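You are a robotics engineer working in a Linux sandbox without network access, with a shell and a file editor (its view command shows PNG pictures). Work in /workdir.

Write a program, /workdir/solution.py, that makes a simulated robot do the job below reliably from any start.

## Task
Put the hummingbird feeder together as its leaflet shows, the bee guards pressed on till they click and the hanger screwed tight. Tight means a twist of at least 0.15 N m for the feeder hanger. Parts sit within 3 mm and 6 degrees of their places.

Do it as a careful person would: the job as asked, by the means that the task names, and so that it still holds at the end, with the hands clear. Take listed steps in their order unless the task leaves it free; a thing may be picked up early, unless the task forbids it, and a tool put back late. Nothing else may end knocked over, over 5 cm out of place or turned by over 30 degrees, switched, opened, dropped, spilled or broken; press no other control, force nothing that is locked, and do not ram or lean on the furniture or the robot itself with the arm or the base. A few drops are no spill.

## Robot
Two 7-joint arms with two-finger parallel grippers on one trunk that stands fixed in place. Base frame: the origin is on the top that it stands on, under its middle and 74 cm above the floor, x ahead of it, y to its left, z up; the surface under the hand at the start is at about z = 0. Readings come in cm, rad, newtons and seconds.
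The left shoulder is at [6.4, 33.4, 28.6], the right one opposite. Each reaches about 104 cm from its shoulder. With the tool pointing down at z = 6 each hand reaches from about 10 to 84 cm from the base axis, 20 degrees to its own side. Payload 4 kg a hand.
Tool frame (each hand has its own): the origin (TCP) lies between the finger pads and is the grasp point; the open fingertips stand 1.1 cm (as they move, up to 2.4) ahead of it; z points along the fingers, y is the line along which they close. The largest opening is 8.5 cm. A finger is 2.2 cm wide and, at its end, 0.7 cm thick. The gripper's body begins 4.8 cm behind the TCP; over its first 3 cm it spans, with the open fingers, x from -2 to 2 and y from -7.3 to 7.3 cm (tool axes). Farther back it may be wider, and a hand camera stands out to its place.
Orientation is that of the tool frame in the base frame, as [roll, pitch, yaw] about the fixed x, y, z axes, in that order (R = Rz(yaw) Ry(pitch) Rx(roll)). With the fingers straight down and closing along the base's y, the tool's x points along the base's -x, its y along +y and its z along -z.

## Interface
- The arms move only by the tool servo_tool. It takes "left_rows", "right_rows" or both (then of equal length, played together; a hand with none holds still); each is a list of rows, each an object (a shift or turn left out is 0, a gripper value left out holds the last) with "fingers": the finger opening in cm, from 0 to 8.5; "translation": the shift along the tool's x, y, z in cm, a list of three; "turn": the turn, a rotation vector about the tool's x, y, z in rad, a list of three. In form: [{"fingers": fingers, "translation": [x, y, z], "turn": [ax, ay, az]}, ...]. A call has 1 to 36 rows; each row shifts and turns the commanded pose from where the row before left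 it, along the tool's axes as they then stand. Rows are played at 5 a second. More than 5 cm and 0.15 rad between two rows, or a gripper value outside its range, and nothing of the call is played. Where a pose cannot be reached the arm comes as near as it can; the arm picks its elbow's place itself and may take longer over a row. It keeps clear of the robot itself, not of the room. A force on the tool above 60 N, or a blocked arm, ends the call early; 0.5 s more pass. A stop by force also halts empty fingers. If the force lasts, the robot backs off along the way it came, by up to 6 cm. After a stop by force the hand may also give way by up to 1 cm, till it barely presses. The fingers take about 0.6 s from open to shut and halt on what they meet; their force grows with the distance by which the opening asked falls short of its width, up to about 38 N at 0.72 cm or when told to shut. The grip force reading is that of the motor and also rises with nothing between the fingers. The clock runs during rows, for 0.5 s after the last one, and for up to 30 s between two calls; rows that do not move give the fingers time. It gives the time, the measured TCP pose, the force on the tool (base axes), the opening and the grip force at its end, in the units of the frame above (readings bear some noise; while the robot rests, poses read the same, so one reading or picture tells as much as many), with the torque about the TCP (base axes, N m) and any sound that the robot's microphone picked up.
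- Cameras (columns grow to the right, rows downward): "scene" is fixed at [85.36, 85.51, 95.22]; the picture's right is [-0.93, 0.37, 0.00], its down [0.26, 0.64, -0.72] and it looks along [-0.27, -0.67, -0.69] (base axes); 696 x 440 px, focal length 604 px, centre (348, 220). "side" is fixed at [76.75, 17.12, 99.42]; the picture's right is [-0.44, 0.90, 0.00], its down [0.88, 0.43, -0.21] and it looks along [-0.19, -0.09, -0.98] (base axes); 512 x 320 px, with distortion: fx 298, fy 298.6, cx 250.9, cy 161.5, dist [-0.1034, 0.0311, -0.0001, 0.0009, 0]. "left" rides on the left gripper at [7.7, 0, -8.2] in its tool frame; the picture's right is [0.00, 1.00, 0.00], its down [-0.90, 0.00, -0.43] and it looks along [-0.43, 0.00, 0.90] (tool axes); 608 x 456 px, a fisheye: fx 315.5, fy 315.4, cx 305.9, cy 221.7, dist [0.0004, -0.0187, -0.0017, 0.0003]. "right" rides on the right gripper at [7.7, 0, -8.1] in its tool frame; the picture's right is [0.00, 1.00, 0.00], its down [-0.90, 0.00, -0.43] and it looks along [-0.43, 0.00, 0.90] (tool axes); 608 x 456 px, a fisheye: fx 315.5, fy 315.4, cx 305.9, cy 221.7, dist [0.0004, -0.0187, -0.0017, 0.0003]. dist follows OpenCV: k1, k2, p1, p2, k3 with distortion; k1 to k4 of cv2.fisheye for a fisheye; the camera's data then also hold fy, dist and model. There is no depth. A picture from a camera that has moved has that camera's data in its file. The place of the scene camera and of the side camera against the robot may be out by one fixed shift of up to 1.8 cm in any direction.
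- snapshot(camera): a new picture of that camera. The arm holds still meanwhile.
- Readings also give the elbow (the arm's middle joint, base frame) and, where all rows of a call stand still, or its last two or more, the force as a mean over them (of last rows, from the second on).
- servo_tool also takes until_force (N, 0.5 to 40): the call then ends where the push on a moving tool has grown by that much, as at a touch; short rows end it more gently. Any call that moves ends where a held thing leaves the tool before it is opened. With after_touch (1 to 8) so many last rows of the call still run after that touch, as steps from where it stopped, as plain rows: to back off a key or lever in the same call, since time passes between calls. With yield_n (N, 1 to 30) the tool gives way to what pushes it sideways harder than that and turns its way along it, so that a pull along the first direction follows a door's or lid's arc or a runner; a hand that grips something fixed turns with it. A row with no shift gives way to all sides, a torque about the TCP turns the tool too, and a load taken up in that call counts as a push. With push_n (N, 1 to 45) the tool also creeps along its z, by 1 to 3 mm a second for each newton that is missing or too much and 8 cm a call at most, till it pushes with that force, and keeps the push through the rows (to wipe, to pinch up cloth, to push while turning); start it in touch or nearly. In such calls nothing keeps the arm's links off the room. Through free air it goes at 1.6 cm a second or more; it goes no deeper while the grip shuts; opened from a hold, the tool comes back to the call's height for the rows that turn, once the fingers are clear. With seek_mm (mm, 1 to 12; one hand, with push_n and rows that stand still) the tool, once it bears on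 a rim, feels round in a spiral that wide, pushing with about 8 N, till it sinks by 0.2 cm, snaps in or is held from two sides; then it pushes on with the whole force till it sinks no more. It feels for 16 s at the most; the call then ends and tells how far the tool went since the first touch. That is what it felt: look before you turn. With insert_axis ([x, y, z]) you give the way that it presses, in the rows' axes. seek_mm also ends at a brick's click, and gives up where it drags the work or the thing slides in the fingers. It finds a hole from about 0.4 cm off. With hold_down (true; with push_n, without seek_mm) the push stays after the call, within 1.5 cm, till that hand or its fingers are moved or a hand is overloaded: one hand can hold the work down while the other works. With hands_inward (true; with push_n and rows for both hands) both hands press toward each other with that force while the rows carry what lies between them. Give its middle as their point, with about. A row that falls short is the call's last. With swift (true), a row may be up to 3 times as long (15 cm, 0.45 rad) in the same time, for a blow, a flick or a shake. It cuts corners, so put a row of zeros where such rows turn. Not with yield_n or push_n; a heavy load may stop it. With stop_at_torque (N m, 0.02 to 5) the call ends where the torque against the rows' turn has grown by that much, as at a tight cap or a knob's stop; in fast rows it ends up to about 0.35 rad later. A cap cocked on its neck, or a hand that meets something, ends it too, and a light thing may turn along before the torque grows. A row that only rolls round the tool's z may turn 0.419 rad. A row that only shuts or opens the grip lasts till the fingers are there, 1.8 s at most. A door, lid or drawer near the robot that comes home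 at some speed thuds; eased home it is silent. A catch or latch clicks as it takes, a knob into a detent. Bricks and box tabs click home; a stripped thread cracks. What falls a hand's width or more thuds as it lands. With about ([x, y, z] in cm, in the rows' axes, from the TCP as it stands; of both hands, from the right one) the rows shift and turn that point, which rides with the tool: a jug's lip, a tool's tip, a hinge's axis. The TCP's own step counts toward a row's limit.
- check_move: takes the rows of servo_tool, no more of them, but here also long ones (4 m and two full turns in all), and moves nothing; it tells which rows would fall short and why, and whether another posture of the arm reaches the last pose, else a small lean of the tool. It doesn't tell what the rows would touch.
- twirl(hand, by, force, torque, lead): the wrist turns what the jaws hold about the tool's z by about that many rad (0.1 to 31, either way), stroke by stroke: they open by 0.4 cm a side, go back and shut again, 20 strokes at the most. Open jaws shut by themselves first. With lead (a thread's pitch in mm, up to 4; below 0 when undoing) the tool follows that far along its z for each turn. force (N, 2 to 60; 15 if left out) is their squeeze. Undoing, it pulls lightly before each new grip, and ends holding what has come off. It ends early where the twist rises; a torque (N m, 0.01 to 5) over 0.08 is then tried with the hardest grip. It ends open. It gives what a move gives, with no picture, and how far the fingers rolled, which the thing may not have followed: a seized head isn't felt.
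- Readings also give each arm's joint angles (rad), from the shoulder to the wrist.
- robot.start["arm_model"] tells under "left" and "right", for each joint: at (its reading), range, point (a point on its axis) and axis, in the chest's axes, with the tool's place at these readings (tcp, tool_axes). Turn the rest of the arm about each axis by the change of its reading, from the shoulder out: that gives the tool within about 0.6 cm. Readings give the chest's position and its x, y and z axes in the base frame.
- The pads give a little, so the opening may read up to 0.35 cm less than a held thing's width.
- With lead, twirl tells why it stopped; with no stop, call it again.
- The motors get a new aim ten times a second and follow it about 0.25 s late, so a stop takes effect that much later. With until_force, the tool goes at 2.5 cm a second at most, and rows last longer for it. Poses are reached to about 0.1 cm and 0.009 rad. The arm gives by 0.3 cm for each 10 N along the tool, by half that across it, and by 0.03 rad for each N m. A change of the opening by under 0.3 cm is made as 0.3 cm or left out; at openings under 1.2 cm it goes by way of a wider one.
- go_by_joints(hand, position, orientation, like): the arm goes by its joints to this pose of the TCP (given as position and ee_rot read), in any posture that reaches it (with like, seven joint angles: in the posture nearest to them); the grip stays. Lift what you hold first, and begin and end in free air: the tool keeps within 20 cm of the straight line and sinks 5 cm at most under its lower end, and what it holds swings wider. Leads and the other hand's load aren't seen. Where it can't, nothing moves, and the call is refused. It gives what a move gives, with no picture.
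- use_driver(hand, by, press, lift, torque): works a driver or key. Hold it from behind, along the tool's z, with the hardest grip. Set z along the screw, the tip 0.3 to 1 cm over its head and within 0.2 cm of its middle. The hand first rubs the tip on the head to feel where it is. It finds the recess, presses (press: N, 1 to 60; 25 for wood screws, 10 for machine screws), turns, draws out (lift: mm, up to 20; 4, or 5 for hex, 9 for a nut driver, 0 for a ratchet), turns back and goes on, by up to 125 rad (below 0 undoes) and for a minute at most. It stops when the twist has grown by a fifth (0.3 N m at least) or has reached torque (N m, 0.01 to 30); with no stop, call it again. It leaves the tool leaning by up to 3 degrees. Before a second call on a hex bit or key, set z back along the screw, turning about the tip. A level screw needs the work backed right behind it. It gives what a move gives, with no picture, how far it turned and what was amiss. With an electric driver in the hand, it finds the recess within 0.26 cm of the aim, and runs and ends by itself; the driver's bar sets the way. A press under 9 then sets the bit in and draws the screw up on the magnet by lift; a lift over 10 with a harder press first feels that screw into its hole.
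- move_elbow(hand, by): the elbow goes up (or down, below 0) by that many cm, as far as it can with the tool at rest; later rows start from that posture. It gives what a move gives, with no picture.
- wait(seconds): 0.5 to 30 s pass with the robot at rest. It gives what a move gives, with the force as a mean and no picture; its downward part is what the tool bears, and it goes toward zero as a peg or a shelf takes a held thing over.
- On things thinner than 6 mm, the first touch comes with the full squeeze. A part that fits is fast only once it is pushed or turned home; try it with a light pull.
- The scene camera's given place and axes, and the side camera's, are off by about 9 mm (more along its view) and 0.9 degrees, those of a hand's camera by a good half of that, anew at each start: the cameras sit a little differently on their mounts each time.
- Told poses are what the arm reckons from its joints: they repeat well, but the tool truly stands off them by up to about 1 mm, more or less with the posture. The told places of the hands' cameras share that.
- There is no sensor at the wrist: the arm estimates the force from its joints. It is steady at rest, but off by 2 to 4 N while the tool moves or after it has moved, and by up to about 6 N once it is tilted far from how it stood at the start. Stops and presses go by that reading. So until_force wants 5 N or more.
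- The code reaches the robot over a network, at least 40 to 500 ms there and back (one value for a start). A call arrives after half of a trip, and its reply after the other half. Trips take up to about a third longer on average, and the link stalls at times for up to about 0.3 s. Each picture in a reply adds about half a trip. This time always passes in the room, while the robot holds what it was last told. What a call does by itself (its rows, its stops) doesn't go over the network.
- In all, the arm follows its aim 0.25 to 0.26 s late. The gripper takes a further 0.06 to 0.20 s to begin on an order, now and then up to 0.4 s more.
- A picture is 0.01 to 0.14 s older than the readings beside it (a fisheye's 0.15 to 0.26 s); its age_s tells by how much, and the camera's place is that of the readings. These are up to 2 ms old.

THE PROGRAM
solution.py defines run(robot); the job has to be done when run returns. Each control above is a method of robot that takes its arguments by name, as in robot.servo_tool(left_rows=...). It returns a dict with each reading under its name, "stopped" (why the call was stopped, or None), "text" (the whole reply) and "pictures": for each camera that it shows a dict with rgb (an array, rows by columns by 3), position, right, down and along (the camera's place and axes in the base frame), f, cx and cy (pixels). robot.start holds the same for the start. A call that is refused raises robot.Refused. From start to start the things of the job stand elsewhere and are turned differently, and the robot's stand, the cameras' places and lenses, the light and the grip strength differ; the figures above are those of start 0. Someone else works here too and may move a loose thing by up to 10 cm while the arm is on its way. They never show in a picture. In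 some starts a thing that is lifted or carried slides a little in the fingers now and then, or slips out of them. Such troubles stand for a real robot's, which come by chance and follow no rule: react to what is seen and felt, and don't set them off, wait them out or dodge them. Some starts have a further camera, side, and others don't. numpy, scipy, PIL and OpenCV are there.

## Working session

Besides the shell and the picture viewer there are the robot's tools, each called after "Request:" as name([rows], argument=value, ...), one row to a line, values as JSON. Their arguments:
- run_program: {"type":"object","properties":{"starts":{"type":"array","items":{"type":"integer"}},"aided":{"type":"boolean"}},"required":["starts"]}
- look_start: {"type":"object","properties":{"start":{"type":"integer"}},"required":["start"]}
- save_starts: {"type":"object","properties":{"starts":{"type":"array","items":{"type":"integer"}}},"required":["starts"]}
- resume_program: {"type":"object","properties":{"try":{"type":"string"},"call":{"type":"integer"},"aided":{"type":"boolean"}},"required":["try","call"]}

Start 0 reads:
time_s: 0.0
left_position: [45.65, 36.81, 30.38]
left_ee_rot: [3.142, 0.0, -3.141]
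left_wrist_force: [0.0, 0.0, 0.0]
left_ft_torque: [0.0, 0.0, 0.0]
left_width: 8.51
left_grasp_force: 0.0
left_joint angles: [0.838, 0.48, 1.422, 1.637, -0.478, 1.443, -2.508]
left_elbow: [20.2, 18.9, 65.61]
right_position: [37.34, -4.49, 34.6]
right_ee_rot: [-3.142, 0.0, -3.141]
right_wrist_force: [0.0, 0.0, 0.0]
right_ft_torque: [0.0, 0.0, 0.0]
right_width: 8.51
right_grasp_force: 0.0
right_joint angles: [0.592, 0.278, -0.197, 1.414, 0.054, 1.456, 2.354]
right_elbow: [15.81, -27.09, 69.09]
chest position: [0.0, 0.0, 28.56]
chest axes: [[1.0, 0.0, 0.0], [0.0, 1.0, 0.0], [0.0, 0.0, 1.0]]
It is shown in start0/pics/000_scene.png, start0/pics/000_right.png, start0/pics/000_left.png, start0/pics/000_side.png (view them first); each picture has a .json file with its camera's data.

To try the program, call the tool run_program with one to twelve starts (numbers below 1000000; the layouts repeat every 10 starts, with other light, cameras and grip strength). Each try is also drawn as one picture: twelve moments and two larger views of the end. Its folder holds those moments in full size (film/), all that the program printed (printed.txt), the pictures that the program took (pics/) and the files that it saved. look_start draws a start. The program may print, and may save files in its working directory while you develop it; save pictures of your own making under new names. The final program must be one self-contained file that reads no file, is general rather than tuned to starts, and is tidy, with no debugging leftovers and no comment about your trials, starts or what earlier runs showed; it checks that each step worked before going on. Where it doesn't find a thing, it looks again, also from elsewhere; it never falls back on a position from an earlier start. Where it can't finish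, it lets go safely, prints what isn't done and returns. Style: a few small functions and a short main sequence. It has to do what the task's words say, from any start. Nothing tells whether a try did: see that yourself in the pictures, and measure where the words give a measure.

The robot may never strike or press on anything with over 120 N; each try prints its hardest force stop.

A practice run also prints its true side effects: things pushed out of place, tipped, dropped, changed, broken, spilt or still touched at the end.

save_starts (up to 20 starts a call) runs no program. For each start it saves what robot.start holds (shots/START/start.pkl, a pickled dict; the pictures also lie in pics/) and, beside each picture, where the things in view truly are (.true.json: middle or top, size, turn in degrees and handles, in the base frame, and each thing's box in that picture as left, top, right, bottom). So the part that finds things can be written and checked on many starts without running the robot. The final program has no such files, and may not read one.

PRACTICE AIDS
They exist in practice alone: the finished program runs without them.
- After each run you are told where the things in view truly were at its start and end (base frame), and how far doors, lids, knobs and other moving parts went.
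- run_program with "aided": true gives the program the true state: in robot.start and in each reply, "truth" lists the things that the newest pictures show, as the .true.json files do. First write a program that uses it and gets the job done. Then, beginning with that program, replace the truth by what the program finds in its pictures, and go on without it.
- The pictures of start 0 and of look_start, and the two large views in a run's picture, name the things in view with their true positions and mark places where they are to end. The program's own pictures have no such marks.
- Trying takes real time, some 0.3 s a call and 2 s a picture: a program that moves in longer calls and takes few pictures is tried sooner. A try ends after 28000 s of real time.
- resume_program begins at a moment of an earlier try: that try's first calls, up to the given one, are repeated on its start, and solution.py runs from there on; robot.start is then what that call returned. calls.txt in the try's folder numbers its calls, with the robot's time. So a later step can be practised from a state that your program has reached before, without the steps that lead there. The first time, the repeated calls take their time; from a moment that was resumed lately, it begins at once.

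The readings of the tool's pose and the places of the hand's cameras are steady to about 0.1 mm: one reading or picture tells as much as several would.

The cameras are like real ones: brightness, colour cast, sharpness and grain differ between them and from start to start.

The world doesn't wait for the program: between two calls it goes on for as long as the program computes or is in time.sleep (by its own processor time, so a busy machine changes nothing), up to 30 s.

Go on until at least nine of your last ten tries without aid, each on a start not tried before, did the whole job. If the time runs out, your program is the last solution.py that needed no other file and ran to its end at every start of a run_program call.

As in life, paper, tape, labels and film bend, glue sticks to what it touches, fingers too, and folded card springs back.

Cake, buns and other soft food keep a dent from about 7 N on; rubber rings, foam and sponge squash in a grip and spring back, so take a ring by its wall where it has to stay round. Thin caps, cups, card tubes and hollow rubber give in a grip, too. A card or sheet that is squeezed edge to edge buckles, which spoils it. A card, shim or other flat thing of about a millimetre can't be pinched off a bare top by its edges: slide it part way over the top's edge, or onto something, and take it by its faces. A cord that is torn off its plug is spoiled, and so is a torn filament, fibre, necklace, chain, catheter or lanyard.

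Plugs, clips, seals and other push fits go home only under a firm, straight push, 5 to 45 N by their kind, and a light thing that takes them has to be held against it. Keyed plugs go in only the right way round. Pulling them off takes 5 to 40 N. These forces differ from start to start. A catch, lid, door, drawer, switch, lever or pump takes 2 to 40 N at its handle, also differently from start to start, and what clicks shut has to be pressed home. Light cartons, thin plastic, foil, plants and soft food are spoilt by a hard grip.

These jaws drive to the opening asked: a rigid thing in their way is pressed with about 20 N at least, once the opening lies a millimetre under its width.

```bash
cd /workdir; ls -laR . | head -60; cat start0/pics/*.json; nproc; free -g; python3 --version
```

```text
.:
total 16
drwxr-xr-x  4 agent agent 4096 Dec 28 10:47 .
drwxr-xr-x 22 root  root  4096 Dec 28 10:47 ..
drwxr-xr-x  2 agent agent 4096 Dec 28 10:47 pics
drwxr-xr-x  3 agent agent 4096 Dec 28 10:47 start0

./pics:
total 8
drwxr-xr-x 2 agent agent 4096 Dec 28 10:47 .
drwxr-xr-x 4 agent agent 4096 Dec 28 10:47 ..

./start0:
total 12
drwxr-xr-x 3 agent agent 4096 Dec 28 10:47 .
drwxr-xr-x 4 agent agent 4096 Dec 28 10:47 ..
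drwxr-xr-x 2 agent agent 4096 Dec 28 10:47 pics

./start0/pics:
total 1708
drwxr-xr-x 2 agent agent   4096 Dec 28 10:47 .
drwxr-xr-x 3 agent agent   4096 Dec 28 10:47 ..
-rw-r--r-- 1 agent agent    269 Jan  1  1970 000_left.json
-rw-r--r-- 1 agent agent 435464 Jan  1  1970 000_left.png
-rw-r--r-- 1 agent agent    270 Jan  1  1970 000_right.json
-rw-r--r-- 1 agent agent 446088 Jan  1  1970 000_right.png
-rw-r--r-- 1 agent agent    195 Jan  1  1970 000_scene.json
-rw-r--r-- 1 agent agent 569588 Jan  1  1970 000_scene.png
-rw-r--r-- 1 agent agent    272 Jan  1  1970 000_side.json
-rw-r--r-- 1 agent agent 265090 Jan  1  1970 000_side.png
{"position": [38.01, 36.77, 38.57], "right": [-0.0019, 1.0, 0.0001], "down": [0.9034, 0.0017, 0.4288], "along": [0.4288, 0.0009, -0.9034], "f": 315.5, "cx": 305.9, "cy": 221.7, "fy": 315.4, "dist": [0.0004, -0.0187, -0.0017, 0.0003], "model": "fisheye", "age_s": 0.205}{"position": [29.67, -4.51, 42.73], "right": [-0.0025, 1.0, -0.0004], "down": [0.9032, 0.0024, 0.4293], "along": [0.4293, 0.0007, -0.9032], "f": 315.5, "cx": 305.9, "cy": 221.7, "fy": 315.4, "dist": [0.0004, -0.0187, -0.0017, 0.0003], "model": "fisheye", "age_s": 0.158}{"position": [85.36, 85.51, 95.22], "right": [-0.9288, 0.3705, 0.0], "down": [0.2569, 0.6438, -0.7208], "along": [-0.2671, -0.6694, -0.6932], "f": 604.4, "cx": 348.0, "cy": 220.0, "age_s": 0.061}{"position": [76.75, 17.12, 99.42], "right": [-0.437, 0.8995, 0.0], "down": [0.879, 0.4271, -0.2118], "along": [-0.1905, -0.0926, -0.9773], "f": 298.0, "cx": 250.9, "cy": 161.5, "fy": 298.6, "dist": [-0.1034, 0.0311, -0.0001, 0.0009, 0], "model": "radial", "age_s": 0.046}2
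               total        used        free      shared  buff/cache   available
Mem:               3           0           3           0           0           3
Swap:              0           0           0
Python 3.13.15
```

View /workdir/start0/pics/000_scene.png

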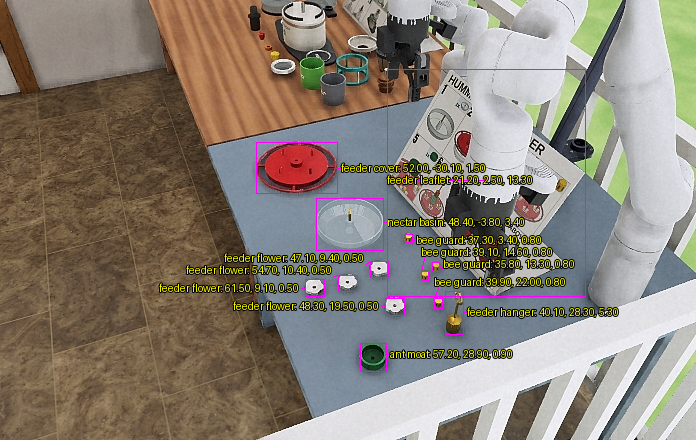

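View /workdir/start0/pics/000_right.png

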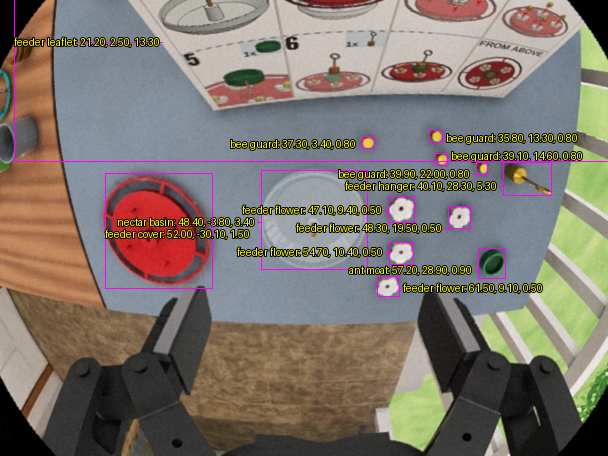

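View /workdir/start0/pics/000_left.png

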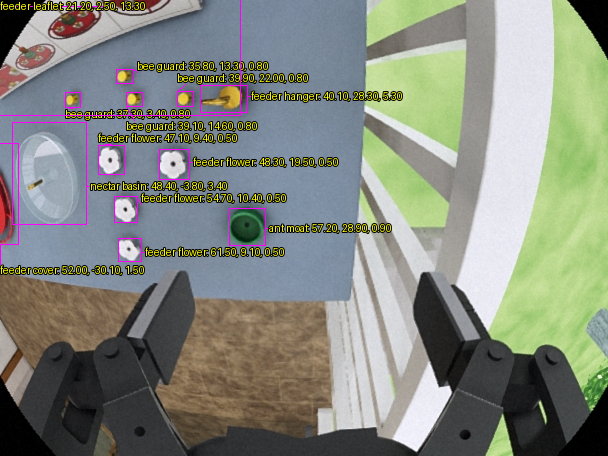

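View /workdir/start0/pics/000_side.png

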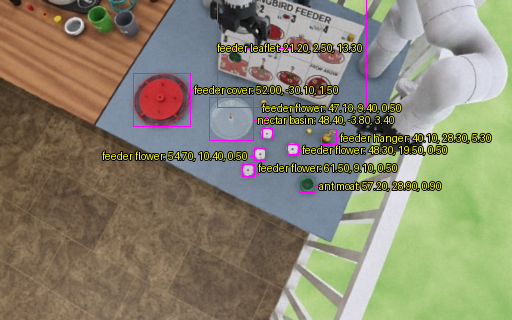

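Request:
save_starts(starts=[0,1,2,3,4,5,6,7,8,9,10,11,12,13,14,15,16,17,18,19])

```text
shots/0: start.pkl, pics/000_scene.true.json, pics/000_right.true.json, pics/000_left.true.json, pics/000_side.true.json
shots/1: start.pkl, pics/000_scene.true.json, pics/000_right.true.json, pics/000_left.true.json, pics/000_side.true.json
shots/2: start.pkl, pics/000_scene.true.json, pics/000_right.true.json, pics/000_left.true.json, pics/000_side.true.json
shots/3: start.pkl, pics/000_scene.true.json, pics/000_right.true.json, pics/000_left.true.json, pics/000_side.true.json
shots/4: start.pkl, pics/000_scene.true.json, pics/000_right.true.json, pics/000_left.true.json, pics/000_side.true.json
shots/5: start.pkl, pics/000_scene.true.json, pics/000_right.true.json, pics/000_left.true.json, pics/000_side.true.json
shots/6: start.pkl, pics/000_scene.true.json, pics/000_right.true.json, pics/000_left.true.json, pics/000_side.true.json
shots/7: start.pkl, pics/000_scene.true.json, pics/000_right.true.json, pics/000_left.true.json, pics/000_side.true.json
shots/8: start.pkl, pics/000_scene.true.json, pics/000_right.true.json, pics/000_left.true.json, pics/000_side.true.json
shots/9: start.pkl, pics/000_scene.true.json, pics/000_right.true.json, pics/000_left.true.json, pics/000_side.true.json
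shots/10: start.pkl, pics/000_scene.true.json, pics/000_right.true.json, pics/000_left.true.json, pics/000_side.true.json
shots/11: start.pkl, pics/000_scene.true.json, pics/000_right.true.json, pics/000_left.true.json, pics/000_side.true.json
shots/12: start.pkl, pics/000_scene.true.json, pics/000_right.true.json, pics/000_left.true.json, pics/000_side.true.json
shots/13: start.pkl, pics/000_scene.true.json, pics/000_right.true.json, pics/000_left.true.json, pics/000_side.true.json
shots/14: start.pkl, pics/000_scene.true.json, pics/000_right.true.json, pics/000_left.true.json, pics/000_side.true.json
shots/15: start.pkl, pics/000_scene.true.json, pics/000_right.true.json, pics/000_left.true.json, pics/000_side.true.json
shots/16: start.pkl, pics/000_scene.true.json, pics/000_right.true.json, pics/000_left.true.json, pics/000_side.true.json
shots/17: start.pkl, pics/000_scene.true.json, pics/000_right.true.json, pics/000_left.true.json, pics/000_side.true.json
shots/18: start.pkl, pics/000_scene.true.json, pics/000_right.true.json, pics/000_left.true.json, pics/000_side.true.json
shots/19: start.pkl, pics/000_scene.true.json, pics/000_right.true.json, pics/000_left.true.json, pics/000_side.true.json
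```

```bash
cd /workdir; ls -R shots/0; cat shots/0/pics/000_scene.true.json; python3 -c "
import pickle
d=pickle.load(open('shots/0/start.pkl','rb'))
for k,v in d.items():
    if k=='pictures':
        for c,p in v.items(): print(c,{a:(b if a!='rgb' else b.shape) for a,b in p.items()})
    else: print(k,repr(v))
"; pip list 2>/dev/null
```

```text
shots/0:
pics
start.pkl

shots/0/pics:
000_left.json
000_left.png
000_left.true.json
000_right.json
000_right.png
000_right.true.json
000_scene.json
000_scene.png
000_scene.true.json
000_side.json
000_side.png
000_side.true.json
{"time_s": 0.0, "things": [{"name": "nectar basin", "centre": [48.4, -3.8, 3.4], "size": [14.8, 14.8, 6.8], "yaw": 78.0, "tilt": 0, "foot_top_z": [0.0, 6.8], "box": [316, 198, 383, 250]}, {"name": "feeder cover", "centre": [52.0, -30.1, 1.5], "size": [20.6, 20.6, 3.0], "yaw": 67.0, "tilt": 0, "foot_top_z": [0.0, 3.0], "box": [256, 142, 337, 193]}, {"name": "feeder flower", "centre": [61.5, 9.1, 0.5], "size": [3.6, 3.4, 1.0], "yaw": 98.0, "tilt": 0, "foot_top_z": [0.0, 1.1], "box": [305, 279, 324, 296]}, {"name": "feeder flower", "centre": [54.7, 10.4, 0.5], "size": [3.6, 3.4, 1.0], "yaw": 92.0, "tilt": 0, "foot_top_z": [0.0, 1.1], "box": [338, 275, 357, 291]}, {"name": "feeder flower", "centre": [47.1, 9.4, 0.5], "size": [3.6, 3.4, 1.0], "yaw": 144.0, "tilt": 0, "foot_top_z": [0.0, 1.1], "box": [370, 261, 388, 277]}, {"name": "feeder flower", "centre": [48.3, 19.5, 0.5], "size": [3.6, 3.4, 1.0], "yaw": 160.0, "tilt": 0, "foot_top_z": [0.0, 1.1], "box": [385, 298, 404, 315]}, {"name": "ant moat", "centre": [57.2, 28.9, 0.9], "size": [4.8, 4.8, 1.7], "yaw": 92.0, "tilt": 0, "foot_top_z": [0.0, 1.7], "box": [360, 343, 386, 371]}, {"name": "bee guard", "centre": [37.3, 3.4, 0.8], "size": [1.4, 1.4, 1.5],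 "yaw": 86.0, "tilt": 0, "foot_top_z": [0.0, 1.5], "box": [405, 234, 412, 242]}, {"name": "bee guard", "centre": [39.9, 22.0, 0.8], "size": [1.4, 1.4, 1.5], "yaw": 94.0, "tilt": 0, "foot_top_z": [0.0, 1.5], "box": [434, 298, 442, 308]}, {"name": "bee guard", "centre": [35.8, 13.3, 0.8], "size": [1.4, 1.4, 1.5], "yaw": 87.0, "tilt": 0, "foot_top_z": [0.0, 1.5], "box": [432, 262, 439, 271]}, {"name": "bee guard", "centre": [39.1, 14.6, 0.8], "size": [1.4, 1.4, 1.5], "yaw": 77.0, "tilt": 0, "foot_top_z": [0.0, 1.5], "box": [421, 271, 428, 280]}, {"name": "feeder hanger", "centre": [40.1, 28.3, 5.3], "size": [2.9, 2.7, 10.6], "yaw": 86.0, "tilt": 0, "foot_top_z": [0.0, 10.6], "box": [445, 291, 463, 334]}, {"name": "feeder leaflet", "centre": [21.2, 2.5, 13.3], "size": [42.0, 19.3, 26.5], "yaw": 96.0, "tilt": 0, "foot_top_z": [0.0, 26.5], "box": [387, 69, 585, 296]}]}stopped None
text 'time_s: 0.0\nleft_position: [45.65, 36.81, 30.38]\nleft_ee_rot: [3.142, 0.0, -3.141]\nleft_wrist_force: [0.0, 0.0, 0.0]\nleft_ft_torque: [0.0, 0.0, 0.0]\nleft_width: 8.51\nleft_grasp_force: 0.0\nleft_joint angles: [0.838, 0.48, 1.422, 1.637, -0.478, 1.443, -2.508]\nleft_elbow: [20.2, 18.9, 65.61]\nright_position: [37.34, -4.49, 34.6]\nright_ee_rot: [-3.142, 0.0, -3.141]\nright_wrist_force: [0.0, 0.0, 0.0]\nright_ft_torque: [0.0, 0.0, 0.0]\nright_width: 8.51\nright_grasp_force: 0.0\nright_joint angles: [0.592, 0.278, -0.197, 1.414, 0.054, 1.456, 2.354]\nright_elbow: [15.81, -27.09, 69.09]\nchest position: [0.0, 0.0, 28.56]\nchest axes: [[1.0, 0.0, 0.0], [0.0, 1.0, 0.0], [0.0, 0.0, 1.0]]'
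time_s 0.0
left_position [45.65, 36.81, 30.38]
left_ee_rot [3.142, 0.0, -3.141]
left_wrist_force [0.0, 0.0, 0.0]
left_ft_torque [0.0, 0.0, 0.0]
left_width 8.51
left_grasp_force 0.0
left_joint angles [0.838, 0.48, 1.422, 1.637, -0.478, 1.443, -2.508]
left_elbow [20.2, 18.9, 65.61]
right_position [37.34, -4.49, 34.6]
right_ee_rot [-3.142, 0.0, -3.141]
right_wrist_force [0.0, 0.0, 0.0]
right_ft_torque [0.0, 0.0, 0.0]
right_width 8.51
right_grasp_force 0.0
right_joint angles [0.592, 0.278, -0.197, 1.414, 0.054, 1.456, 2.354]
right_elbow [15.81, -27.09, 69.09]
chest position [0.0, 0.0, 28.56]
chest axes [[1.0, 0.0, 0.0], [0.0, 1.0, 0.0], [0.0, 0.0, 1.0]]
scene {'position': array([85.36, 85.51, 95.22]), 'right': array([-0.9288,  0.3705,  0.    ]), 'down': array([ 0.2569,  0.6438, -0.7208]), 'along': array([-0.2671, -0.6694, -0.6932]), 'f': 604.4, 'cx': 348.0, 'cy': 220.0, 'age_s': 0.061, 'rgb': (440, 696, 3)}
right {'position': array([29.67, -4.51, 42.73]), 'right': array([-2.5e-03,  1.0e+00, -4.0e-04]), 'down': array([0.9032, 0.0024, 0.4293]), 'along': array([ 4.293e-01,  7.000e-04, -9.032e-01]), 'f': 315.5, 'cx': 305.9, 'cy': 221.7, 'fy': 315.4, 'dist': array([ 0.0004, -0.0187, -0.0017,  0.0003]), 'model': 'fisheye', 'age_s': 0.158, 'rgb': (456, 608, 3)}
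left {'position': array([38.01, 36.77, 38.57]), 'right': array([-1.9e-03,  1.0e+00,  1.0e-04]), 'down': array([0.9034, 0.0017, 0.4288]), 'along': array([ 4.288e-01,  9.000e-04, -9.034e-01]), 'f': 315.5, 'cx': 305.9, 'cy': 221.7, 'fy': 315.4, 'dist': array([ 0.0004, -0.0187, -0.0017,  0.0003]), 'model': 'fisheye', 'age_s': 0.205, 'rgb': (456, 608, 3)}
side {'position': array([76.75, 17.12, 99.42]), 'right': array([-0.437 ,  0.8995,  0.    ]), 'down': array([ 0.879 ,  0.4271, -0.2118]), 'along': array([-0.1905, -0.0926, -0.9773]), 'f': 298.0, 'cx': 250.9, 'cy': 161.5, 'fy': 298.6, 'dist': array([-1.034e-01,  3.110e-02, -1.000e-04,  9.000e-04,  0.000e+00]), 'model': 'radial', 'age_s': 0.046, 'rgb': (320, 512, 3)}
arm_model {'left': {'at': [0.83758, 0.47997, 1.42262, 1.63729, -0.47787, 1.44339, -2.50874], 'range': [[-3.05433, 3.05433], [-2.19911, 2.19911], [-3.05433, 3.05433], [0.03491, 2.53073], [-3.05433, 3.05433], [-2.04204, 2.04204], [-3.05433, 3.05433]], 'point': [[6.0, 33.0, -12.83], [6.4, 33.36, 0.0], [13.38, 26.57, 18.66], [20.18, 18.87, 37.03], [37.16, 30.61, 34.1], [45.65, 36.81, 32.75], [45.66, 36.8, 16.01]], 'axis': [[0.0, 0.0, -1.0], [0.743, 0.6693, 0.0], [0.3091, -0.3431, 0.887], [-0.4775, 0.7506, 0.4567], [0.8001, 0.5862, -0.1269], [-0.591, 0.8067, 0.0006], [-0.0002, 0.0006, -1.0]], 'slides': [False, False, False, False, False, False, False], 'tcp': [45.65, 36.81, 1.8], 'tool_axes': [[-1.0, 0.0006, 0.0002], [0.0006, 1.0, 0.0006], [-0.0002, 0.0006, -1.0]]}, 'right': {'at': [0.59184, 0.27733, -0.1967, 1.41319, 0.05411, 1.45578, 2.35427], 'range': [[-3.05433, 3.05433], [-2.19911, 2.19911], [-3.05433, 3.05433], [0.03491, 2.53073], [-3.05433, 3.05433], [-2.04204, 2.04204], [-3.05433, 3.05433]], 'point': [[6.0, -33.0, -12.83], [6.3, -33.45, 0.0], [11.44, -30.76, 20.24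], [15.77, -27.1, 40.51], [29.93, -11.97, 38.16], [37.35, -4.51, 36.95], [37.34, -4.49, 20.2]], 'axis': [[0.0, 0.0, 1.0], [-0.5579, 0.8299, 0.0], [-0.2272, -0.1527, -0.9618], [-0.7031, 0.7091, 0.0535], [-0.7011, -0.7038, 0.1142], [-0.7085, 0.7057, -0.0002], [-0.0005, -0.0002, 1.0]], 'slides': [False, False, False, False, False, False, False], 'tcp': [37.35, -4.49, 6.0], 'tool_axes': [[-1.0, 0.0, -0.0005], [0.0, 1.0, 0.0002], [0.0005, 0.0002, -1.0]]}}
```

```bash
cd /workdir; mkdir -p v; cat > mont.py <<'EOF'
import sys
from PIL import Image
def mont(files,out,cols=2,scale=1.0):
    ims=[Image.open(f).convert('RGB') for f in files]
    w=int(max(i.width for i in ims)*scale);h=int(max(i.height for i in ims)*scale)
    rows=(len(ims)+cols-1)//cols
    M=Image.new('RGB',(w*cols,h*rows))
    for k,i in enumerate(ims):
        i=i.resize((int(i.width*scale),int(i.height*scale)),Image.LANCZOS)
        M.paste(i,((k%cols)*w,(k//cols)*h))
    M.save(out)
if __name__=='__main__':
    mont(sys.argv[4:],sys.argv[1],int(sys.argv[2]),float(sys.argv[3]))
EOF
python3 mont.py v/a.png 3 0.9 shots/{1,2,3,4,5,6,7,8,9}/pics/000_scene.png
python3 - <<'EOF'
import json,pickle
for s in range(20):
    d=pickle.load(open(f'shots/{s}/start.pkl','rb'))
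    print('==',s,d['left_position'],d['left_ee_rot'],d['right_position'],d['right_ee_rot'],list(d['pictures']),d['chest position'], d['arm_model']['left']['point'][1])
    if s>10: continue
    T={}
    for c in d['pictures']:
        for t in json.load(open(f'shots/{s}/pics/000_{c}.true.json'))['things']:
            T[(t['name'],tuple(t['centre']))]=t
    for k,t in sorted(T.items()): print('   ',t['name'],t['centre'],t['size'],t['yaw'],t['tilt'],t['foot_top_z'])
EOF
python3 -c "import numpy,scipy,cv2,PIL;print(numpy.__version__,scipy.__version__,cv2.__version__,PIL.__version__)"; python3 -c "import matplotlib"; python3 -c "import torch"; python3 -c "import sklearn"; which gcc
```

```text
== 0 [45.65, 36.81, 30.38] [3.142, 0.0, -3.141] [37.34, -4.49, 34.6] [-3.142, 0.0, -3.141] ['scene', 'right', 'left', 'side'] [0.0, 0.0, 28.56] [6.4, 33.36, 0.0]
    ant moat [57.2, 28.9, 0.9] [4.8, 4.8, 1.7] 92.0 0 [0.0, 1.7]
    bee guard [35.8, 13.3, 0.8] [1.4, 1.4, 1.5] 87.0 0 [0.0, 1.5]
    bee guard [37.3, 3.4, 0.8] [1.4, 1.4, 1.5] 86.0 0 [0.0, 1.5]
    bee guard [39.1, 14.6, 0.8] [1.4, 1.4, 1.5] 77.0 0 [0.0, 1.5]
    bee guard [39.9, 22.0, 0.8] [1.4, 1.4, 1.5] 94.0 0 [0.0, 1.5]
    feeder cover [52.0, -30.1, 1.5] [20.6, 20.6, 3.0] 67.0 0 [0.0, 3.0]
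    feeder flower [47.1, 9.4, 0.5] [3.6, 3.4, 1.0] 144.0 0 [0.0, 1.1]
    feeder flower [48.3, 19.5, 0.5] [3.6, 3.4, 1.0] 160.0 0 [0.0, 1.1]
    feeder flower [54.7, 10.4, 0.5] [3.6, 3.4, 1.0] 92.0 0 [0.0, 1.1]
    feeder flower [61.5, 9.1, 0.5] [3.6, 3.4, 1.0] 98.0 0 [0.0, 1.1]
    feeder hanger [40.1, 28.3, 5.3] [2.9, 2.7, 10.6] 86.0 0 [0.0, 10.6]
    feeder leaflet [21.2, 2.5, 13.3] [42.0, 19.3, 26.5] 96.0 0 [0.0, 26.5]
    nectar basin [48.4, -3.8, 3.4] [14.8, 14.8, 6.8] 78.0 0 [0.0, 6.8]
== 1 [48.9, 23.67, 32.14] [-3.141, 0.0, -3.141] [45.03, -9.31, 31.32] [3.14, 0.002, -3.14] ['scene', 'right', 'left', 'side'] [0.0, -0.02, 28.58] [5.85, 33.52, 0.0]
    ant moat [46.2, 30.1, 0.9] [4.8, 4.8, 1.7] 97.0 0 [0.0, 1.7]
    bee guard [34.3, 5.5, 0.8] [1.4, 1.4, 1.5] 127.0 0 [0.0, 1.5]
    bee guard [35.9, 15.6, 0.8] [1.4, 1.4, 1.5] 86.0 0 [0.0, 1.5]
    bee guard [39.2, 3.6, 0.8] [1.4, 1.4, 1.5] 81.0 0 [0.0, 1.5]
    bee guard [48.4, 21.7, 0.8] [1.4, 1.4, 1.5] 91.0 0 [0.0, 1.5]
    feeder cover [45.3, -33.4, 1.5] [20.6, 20.6, 3.0] 91.0 0 [0.0, 3.0]
    feeder flower [45.4, 6.5, 0.5] [3.6, 3.4, 1.0] 171.0 0 [0.0, 1.1]
    feeder flower [51.5, 8.4, 0.5] [3.6, 3.4, 1.0] 107.0 0 [0.0, 1.1]
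    feeder flower [56.2, -1.2, 0.5] [3.6, 3.4, 1.0] 89.0 0 [0.0, 1.1]
    feeder flower [59.0, 8.7, 0.5] [3.6, 3.4, 1.0] 125.0 0 [0.0, 1.1]
    feeder hanger [36.9, 22.0, 5.3] [2.9, 2.7, 10.6] 124.0 0 [0.0, 10.6]
    feeder leaflet [18.5, -3.2, 13.3] [42.0, 19.3, 26.5] 94.0 0 [0.0, 26.5]
    nectar basin [41.9, -7.2, 3.4] [14.8, 14.8, 6.8] 82.0 0 [0.0, 6.8]
== 2 [38.02, 25.85, 33.63] [-3.142, 0.0, -3.141] [49.85, -33.55, 24.4] [3.14, 0.0, 3.14] ['scene', 'right', 'left', 'side'] [0.02, -0.01, 28.57] [5.57, 33.32, 0.0]
    ant moat [59.1, 26.4, 0.9] [4.8, 4.8, 1.7] 81.0 0 [0.0, 1.7]
    bee guard [35.2, 20.0, 0.8] [1.4, 1.4, 1.5] 109.0 0 [0.0, 1.5]
    bee guard [37.7, 12.2, 0.8] [1.4, 1.4, 1.5] 95.0 0 [0.0, 1.5]
    bee guard [41.0, 16.0, 0.8] [1.4, 1.4, 1.5] 112.0 0 [0.0, 1.5]
    bee guard [44.9, 8.5, 0.8] [1.4, 1.4, 1.5] 119.0 0 [0.0, 1.5]
    feeder cover [43.0, -29.5, 1.5] [20.6, 20.6, 3.0] 79.0 0 [0.0, 3.0]
    feeder flower [47.3, 17.8, 0.5] [3.6, 3.4, 1.0] 154.0 0 [0.0, 1.1]
    feeder flower [50.7, 10.9, 0.5] [3.6, 3.4, 1.0] 113.0 0 [0.0, 1.1]
    feeder flower [58.5, 12.7, 0.5] [3.6, 3.4, 1.0] 137.0 0 [0.0, 1.1]
    feeder flower [61.0, 1.0, 0.5] [3.6, 3.4, 1.0] 63.0 0 [0.0, 1.1]
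    feeder hanger [42.8, 30.3, 5.3] [2.9, 2.7, 10.6] 112.0 0 [0.0, 10.6]
    feeder leaflet [22.3, 6.4, 13.3] [42.0, 19.3, 26.5] 90.0 0 [0.0, 26.5]
    juice cup [34.5, -66.8, 3.5] [7.2, 7.2, 7.0] 90.0 0 [0.0, 7.0]
    nectar basin [45.4, -2.8, 3.4] [14.8, 14.8, 6.8] 98.0 0 [0.0, 6.8]
    pulp cup [32.0, -56.2, 3.5] [7.2, 7.2, 7.0] 90.0 0 [0.0, 7.0]
== 3 [46.38, 28.25, 31.55] [3.142, 0.0, -3.14] [44.9, -9.89, 24.66] [3.14, 0.0, -3.142] ['scene', 'right', 'left', 'side'] [-0.01, -0.01, 28.59] [5.68, 33.43, 0.0]
    ant moat [48.7, 25.1, 0.9] [4.8, 4.8, 1.7] 123.0 0 [0.0, 1.7]
    bee guard [35.4, 14.2, 0.8] [1.4, 1.4, 1.5] 123.0 0 [0.0, 1.5]
    bee guard [35.5, 6.7, 0.8] [1.4, 1.4, 1.5] 73.0 0 [0.0, 1.5]
    bee guard [40.5, 14.9, 0.8] [1.4, 1.4, 1.5] 109.0 0 [0.0, 1.5]
    bee guard [53.3, 7.3, 0.8] [1.4, 1.4, 1.5] 70.0 0 [0.0, 1.5]
    feeder cover [50.9, -29.5, 1.5] [20.6, 20.6, 3.0] 99.0 0 [0.0, 3.0]
    feeder flower [48.2, 9.6, 0.5] [3.6, 3.4, 1.0] 134.0 0 [0.0, 1.1]
    feeder flower [54.9, 13.0, 0.5] [3.6, 3.4, 1.0] 121.0 0 [0.0, 1.1]
    feeder flower [59.1, 5.9, 0.5] [3.6, 3.4, 1.0] 99.0 0 [0.0, 1.1]
    feeder flower [64.8, 12.3, 0.5] [3.6, 3.4, 1.0] 110.0 0 [0.0, 1.1]
    feeder hanger [34.6, 27.6, 5.3] [2.9, 2.7, 10.6] 90.0 0 [0.0, 10.6]
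    feeder leaflet [21.3, -2.1, 13.3] [42.0, 19.3, 26.5] 91.0 0 [0.0, 26.5]
    nectar basin [46.9, -4.2, 3.4] [14.8, 14.8, 6.8] 98.0 0 [0.0, 6.8]
== 4 [45.91, 28.98, 32.18] [3.14, 0.002, 3.14] [44.01, -13.16, 27.62] [3.142, 0.0, -3.142] ['scene', 'right', 'left', 'side'] [0.0, -0.0, 28.57] [5.65, 33.41, 0.0]
    ant moat [55.4, 27.4, 0.9] [4.8, 4.8, 1.7] 122.0 0 [0.0, 1.7]
    bee guard [31.8, 9.8, 0.8] [1.4, 1.4, 1.5] 117.0 0 [0.0, 1.5]
    bee guard [36.0, 9.9, 0.8] [1.4, 1.4, 1.5] 75.0 0 [0.0, 1.5]
    bee guard [39.7, 12.6, 0.8] [1.4, 1.4, 1.5] 109.0 0 [0.0, 1.5]
    bee guard [42.8, 6.4, 0.8] [1.4, 1.4, 1.5] 78.0 0 [0.0, 1.5]
    feeder cover [47.5, -29.9, 1.5] [20.6, 20.6, 3.0] 62.0 0 [0.0, 3.0]
    feeder flower [48.6, 15.9, 0.5] [3.6, 3.4, 1.0] 126.0 0 [0.0, 1.1]
    feeder flower [50.2, 8.6, 0.5] [3.6, 3.4, 1.0] 130.0 0 [0.0, 1.1]
    feeder flower [59.1, 14.5, 0.5] [3.6, 3.4, 1.0] 116.0 0 [0.0, 1.1]
    feeder flower [59.6, 7.7, 0.5] [3.6, 3.4, 1.0] 115.0 0 [0.0, 1.1]
    feeder hanger [32.6, 21.3, 5.3] [2.9, 2.7, 10.6] 90.0 0 [0.0, 10.6]
    feeder leaflet [17.3, 4.8, 13.3] [42.0, 19.3, 26.5] 86.0 0 [0.0, 26.5]
    nectar basin [45.6, -4.7, 3.4] [14.8, 14.8, 6.8] 98.0 0 [0.0, 6.8]
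== 5 [37.77, 26.09, 34.93] [3.141, 0.001, 3.138] [44.01, -13.24, 32.66] [3.14, 0.002, 3.14] ['scene', 'right', 'left', 'side'] [0.01, 0.0, 28.58] [6.45, 32.71, 0.0]
    ant moat [48.5, 26.0, 0.9] [4.8, 4.8, 1.7] 113.0 0 [0.0, 1.7]
    bee guard [32.4, 11.5, 0.8] [1.4, 1.4, 1.5] 106.0 0 [0.0, 1.5]
    bee guard [33.5, 5.6, 0.8] [1.4, 1.4, 1.5] 68.0 0 [0.0, 1.5]
    bee guard [37.8, 21.5, 0.8] [1.4, 1.4, 1.5] 109.0 0 [0.0, 1.5]
    bee guard [40.1, 9.7, 0.8] [1.4, 1.4, 1.5] 105.0 0 [0.0, 1.5]
    feeder cover [45.6, -31.2, 1.5] [20.6, 20.6, 3.0] 119.0 0 [0.0, 3.0]
    feeder flower [46.0, 17.9, 0.5] [3.6, 3.4, 1.0] 127.0 0 [0.0, 1.1]
    feeder flower [46.2, 10.8, 0.5] [3.6, 3.4, 1.0] 128.0 0 [0.0, 1.1]
    feeder flower [56.2, 10.0, 0.5] [3.6, 3.4, 1.0] 83.0 0 [0.0, 1.1]
    feeder flower [58.6, 21.5, 0.5] [3.6, 3.4, 1.0] 112.0 0 [0.0, 1.1]
    feeder hanger [40.8, 30.6, 5.3] [2.9, 2.7, 10.6] 74.0 0 [0.0, 10.6]
    feeder leaflet [17.7, -0.8, 13.3] [42.0, 19.3, 26.5] 96.0 0 [0.0, 26.5]
    nectar basin [47.9, -4.2, 3.4] [14.8, 14.8, 6.8] 61.0 0 [0.0, 6.8]
== 6 [44.95, 30.59, 28.84] [-3.141, 0.001, -3.14] [45.62, -5.84, 28.56] [3.141, 0.0, 3.142] ['scene', 'right', 'left', 'side'] [0.01, 0.0, 28.57] [5.62, 33.38, 0.0]
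    ant moat [47.9, 28.4, 0.9] [4.8, 4.8, 1.7] 81.0 0 [0.0, 1.7]
    bee guard [34.3, 3.7, 0.8] [1.4, 1.4, 1.5] 66.0 0 [0.0, 1.5]
    bee guard [35.9, 10.4, 0.8] [1.4, 1.4, 1.5] 82.0 0 [0.0, 1.5]
    bee guard [43.2, 19.2, 0.8] [1.4, 1.4, 1.5] 118.0 0 [0.0, 1.5]
    bee guard [47.2, 11.4, 0.8] [1.4, 1.4, 1.5] 58.0 0 [0.0, 1.5]
    feeder cover [50.3, -31.0, 1.5] [20.6, 20.6, 3.0] 124.0 0 [0.0, 3.0]
    feeder flower [54.5, 20.5, 0.5] [3.6, 3.4, 1.0] 141.0 0 [0.0, 1.1]
    feeder flower [56.0, 11.6, 0.5] [3.6, 3.4, 1.0] 131.0 0 [0.0, 1.1]
    feeder flower [63.5, 18.2, 0.5] [3.6, 3.4, 1.0] 111.0 0 [0.0, 1.1]
    feeder flower [64.8, 1.3, 0.5] [3.6, 3.4, 1.0] 115.0 0 [0.0, 1.1]
    feeder hanger [40.8, 25.7, 5.3] [2.9, 2.7, 10.6] 77.0 0 [0.0, 10.6]
    feeder leaflet [16.2, 3.8, 13.3] [42.0, 19.3, 26.5] 88.0 0 [0.0, 26.5]
    nectar basin [45.7, -3.2, 3.4] [14.8, 14.8, 6.8] 90.0 0 [0.0, 6.8]
== 7 [44.51, 36.68, 32.09] [3.141, 0.0, 3.14] [45.34, -7.77, 33.92] [3.141, 0.0, 3.142] ['scene', 'right', 'left', 'side'] [0.0, -0.01, 28.58] [6.39, 33.37, 0.0]
    ant moat [50.0, 31.0, 0.9] [4.8, 4.8, 1.7] 80.0 0 [0.0, 1.7]
    bee guard [36.6, 9.9, 0.8] [1.4, 1.4, 1.5] 88.0 0 [0.0, 1.5]
    bee guard [40.6, 17.3, 0.8] [1.4, 1.4, 1.5] 93.0 0 [0.0, 1.5]
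    bee guard [41.0, 9.5, 0.8] [1.4, 1.4, 1.5] 94.0 0 [0.0, 1.5]
    bee guard [48.1, 6.6, 0.8] [1.4, 1.4, 1.5] 88.0 0 [0.0, 1.5]
    feeder cover [53.4, -28.8, 1.5] [20.6, 20.6, 3.0] 87.0 0 [0.0, 3.0]
    feeder flower [46.9, 14.5, 0.5] [3.6, 3.4, 1.0] 127.0 0 [0.0, 1.1]
    feeder flower [57.4, 9.6, 0.5] [3.6, 3.4, 1.0] 155.0 0 [0.0, 1.1]
    feeder flower [59.1, 17.9, 0.5] [3.6, 3.4, 1.0] 122.0 0 [0.0, 1.1]
    feeder flower [65.9, 5.0, 0.5] [3.6, 3.4, 1.0] 104.0 0 [0.0, 1.1]
    feeder hanger [39.5, 21.9, 5.3] [2.9, 2.7, 10.6] 78.0 0 [0.0, 10.6]
    feeder leaflet [20.1, 0.2, 13.3] [42.0, 19.3, 26.5] 91.0 0 [0.0, 26.5]
    nectar basin [45.5, -5.8, 3.4] [14.8, 14.8, 6.8] 68.0 0 [0.0, 6.8]
== 8 [41.84, 19.03, 33.28] [3.141, 0.0, 3.141] [44.17, -12.87, 26.27] [3.141, 0.0, 3.141] ['scene', 'right', 'left', 'side'] [-0.0, -0.01, 28.58] [5.77, 33.48, 0.0]
    ant moat [63.3, 16.2, 0.9] [4.8, 4.8, 1.7] 66.0 0 [0.0, 1.7]
    bee guard [31.3, 20.0, 0.8] [1.4, 1.4, 1.5] 66.0 0 [0.0, 1.5]
    bee guard [33.3, 14.3, 0.8] [1.4, 1.4, 1.5] 64.0 0 [0.0, 1.5]
    bee guard [34.0, -1.1, 0.8] [1.4, 1.4, 1.5] 97.0 0 [0.0, 1.5]
    bee guard [42.3, 13.1, 0.8] [1.4, 1.4, 1.5] 115.0 0 [0.0, 1.5]
    feeder cover [44.7, -29.9, 1.5] [20.6, 20.6, 3.0] 106.0 0 [0.0, 3.0]
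    feeder flower [46.9, 19.5, 0.5] [3.6, 3.4, 1.0] 132.0 0 [0.0, 1.1]
    feeder flower [47.8, 10.9, 0.5] [3.6, 3.4, 1.0] 123.0 0 [0.0, 1.1]
    feeder flower [54.4, 17.9, 0.5] [3.6, 3.4, 1.0] 115.0 0 [0.0, 1.1]
    feeder flower [55.8, 10.5, 0.5] [3.6, 3.4, 1.0] 89.0 0 [0.0, 1.1]
    feeder hanger [41.4, 26.8, 5.3] [2.9, 2.7, 10.6] 123.0 0 [0.0, 10.6]
    feeder leaflet [19.6, -6.2, 13.3] [42.0, 19.3, 26.5] 93.0 0 [0.0, 26.5]
    nectar basin [47.8, -5.4, 3.4] [14.8, 14.8, 6.8] 122.0 0 [0.0, 6.8]
== 9 [47.87, 25.74, 27.49] [3.141, 0.002, -3.14] [45.2, -8.24, 25.19] [3.14, 0.0, 3.141] ['scene', 'right', 'left', 'side'] [0.0, 0.01, 28.58] [5.72, 33.46, 0.0]
    ant moat [50.9, 29.4, 0.9] [4.8, 4.8, 1.7] 114.0 0 [0.0, 1.7]
    bee guard [36.5, 8.4, 0.8] [1.4, 1.4, 1.5] 121.0 0 [0.0, 1.5]
    bee guard [37.6, 20.2, 0.8] [1.4, 1.4, 1.5] 85.0 0 [0.0, 1.5]
    bee guard [42.9, 19.5, 0.8] [1.4, 1.4, 1.5] 89.0 0 [0.0, 1.5]
    bee guard [43.0, 7.3, 0.8] [1.4, 1.4, 1.5] 112.0 0 [0.0, 1.5]
    feeder cover [53.3, -27.8, 1.5] [20.6, 20.6, 3.0] 104.0 0 [0.0, 3.0]
    feeder flower [47.6, 17.5, 0.5] [3.6, 3.4, 1.0] 150.0 0 [0.0, 1.1]
    feeder flower [49.3, 9.7, 0.5] [3.6, 3.4, 1.0] 129.0 0 [0.0, 1.1]
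    feeder flower [56.3, 11.2, 0.5] [3.6, 3.4, 1.0] 81.0 0 [0.0, 1.1]
    feeder flower [64.8, 6.0, 0.5] [3.6, 3.4, 1.0] 99.0 0 [0.0, 1.1]
    feeder hanger [29.0, 24.5, 5.3] [2.9, 2.7, 10.6] 74.0 0 [0.0, 10.6]
    feeder leaflet [20.5, -3.6, 13.3] [42.0, 19.3, 26.5] 82.0 0 [0.0, 26.5]
    nectar basin [49.8, -5.3, 3.4] [14.8, 14.8, 6.8] 98.0 0 [0.0, 6.8]
== 10 [44.71, 30.82, 34.99] [3.14, 0.0, 3.142] [45.1, -8.95, 25.99] [-3.141, 0.0, -3.141] ['scene', 'right', 'left', 'side'] [0.01, -0.02, 28.56] [5.62, 33.38, 0.0]
    ant moat [57.2, 28.9, 0.9] [4.8, 4.8, 1.7] 92.0 0 [0.0, 1.7]
    bee guard [35.8, 13.3, 0.8] [1.4, 1.4, 1.5] 87.0 0 [0.0, 1.5]
    bee guard [37.3, 3.4, 0.8] [1.4, 1.4, 1.5] 86.0 0 [0.0, 1.5]
    bee guard [39.1, 14.6, 0.8] [1.4, 1.4, 1.5] 77.0 0 [0.0, 1.5]
    bee guard [39.9, 22.0, 0.8] [1.4, 1.4, 1.5] 94.0 0 [0.0, 1.5]
    feeder cover [52.0, -30.0, 1.5] [20.6, 20.6, 3.0] 67.0 0 [0.0, 3.0]
    feeder flower [47.1, 9.4, 0.5] [3.6, 3.4, 1.0] 144.0 0 [0.0, 1.1]
    feeder flower [48.3, 19.5, 0.5] [3.6, 3.4, 1.0] 160.0 0 [0.0, 1.1]
    feeder flower [54.7, 10.4, 0.5] [3.6, 3.4, 1.0] 92.0 0 [0.0, 1.1]
    feeder flower [61.4, 9.2, 0.5] [3.6, 3.4, 1.0] 98.0 0 [0.0, 1.1]
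    feeder hanger [40.1, 28.3, 5.3] [2.9, 2.7, 10.6] 86.0 0 [0.0, 10.6]
    feeder leaflet [21.2, 2.6, 13.3] [42.0, 19.3, 26.5] 96.0 0 [0.0, 26.5]
    nectar basin [48.4, -3.8, 3.4] [14.8, 14.8, 6.8] 78.0 0 [0.0, 6.8]
== 11 [46.16, 28.66, 28.46] [3.141, 0.002, 3.142] [36.82, -7.88, 34.62] [-3.14, 0.0, -3.14] ['scene', 'right', 'left', 'side'] [0.0, 0.01, 28.57] [5.66, 33.41, 0.0]
== 12 [45.93, 29.0, 29.15] [-3.14, 0.0, 3.142] [49.91, -33.58, 24.43] [-3.142, 0.0, 3.14] ['scene', 'right', 'left', 'side'] [0.0, 0.01, 28.59] [5.64, 33.4, 0.0]
== 13 [42.62, 33.77, 33.02] [-3.142, 0.0, -3.139] [43.74, -14.19, 35.05] [-3.141, 0.0, -3.14] ['scene', 'right', 'left', 'side'] [0.0, -0.0, 28.58] [6.46, 32.72, 0.0]
== 14 [45.69, 29.37, 29.98] [-3.142, 0.0, -3.142] [43.71, -14.15, 25.5] [3.141, 0.0, -3.141] ['scene', 'right', 'left', 'side'] [-0.0, -0.01, 28.57] [5.64, 33.4, 0.0]
== 15 [56.25, 40.64, 25.14] [3.142, 0.003, 3.141] [53.68, -8.6, 26.72] [3.14, 0.002, 3.142] ['scene', 'right', 'left', 'side'] [-0.01, 0.0, 28.6] [6.16, 33.51, 0.0]
== 16 [39.8, 23.04, 33.56] [3.141, 0.002, 3.141] [45.0, -9.34, 29.49] [3.142, 0.0, -3.142] ['scene', 'right', 'left', 'side'] [0.02, -0.01, 28.59] [5.64, 33.4, 0.0]
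== 17 [43.57, 32.46, 25.62] [-3.141, 0.0, 3.14] [44.04, -13.23, 26.39] [3.141, 0.0, -3.141] ['scene', 'right', 'left', 'side'] [-0.0, -0.0, 28.58] [5.58, 33.34, 0.0]
== 18 [39.92, 22.85, 31.69] [-3.142, 0.0, -3.14] [44.75, -10.67, 31.56] [3.142, 0.0, 3.141] ['scene', 'right', 'left', 'side'] [0.01, -0.0, 28.6] [5.64, 33.4, 0.0]
== 19 [46.85, 27.61, 33.82] [3.138, 0.0, -3.14] [43.28, -15.65, 25.89] [-3.14, 0.002, 3.141] ['scene', 'right', 'left', 'side'] [-0.02, 0.01, 28.57] [5.72, 33.46, 0.0]
2.3.5 1.16.1 4.12.0 12.3.0Traceback (most recent call last):
  File "<string>", line 1, in <module>
    import matplotlib
ModuleNotFoundError: No module named 'matplotlib'
Traceback (most recent call last):
  File "<string>", line 1, in <module>
    import torch
ModuleNotFoundError: No module named 'torch'
Traceback (most recent call last):
  File "<string>", line 1, in <module>
    import sklearn
ModuleNotFoundError: No module named 'sklearn'
which: no gcc in (/usr/local/sbin:/usr/local/bin:/usr/sbin:/usr/bin:/sbin:/bin)
```

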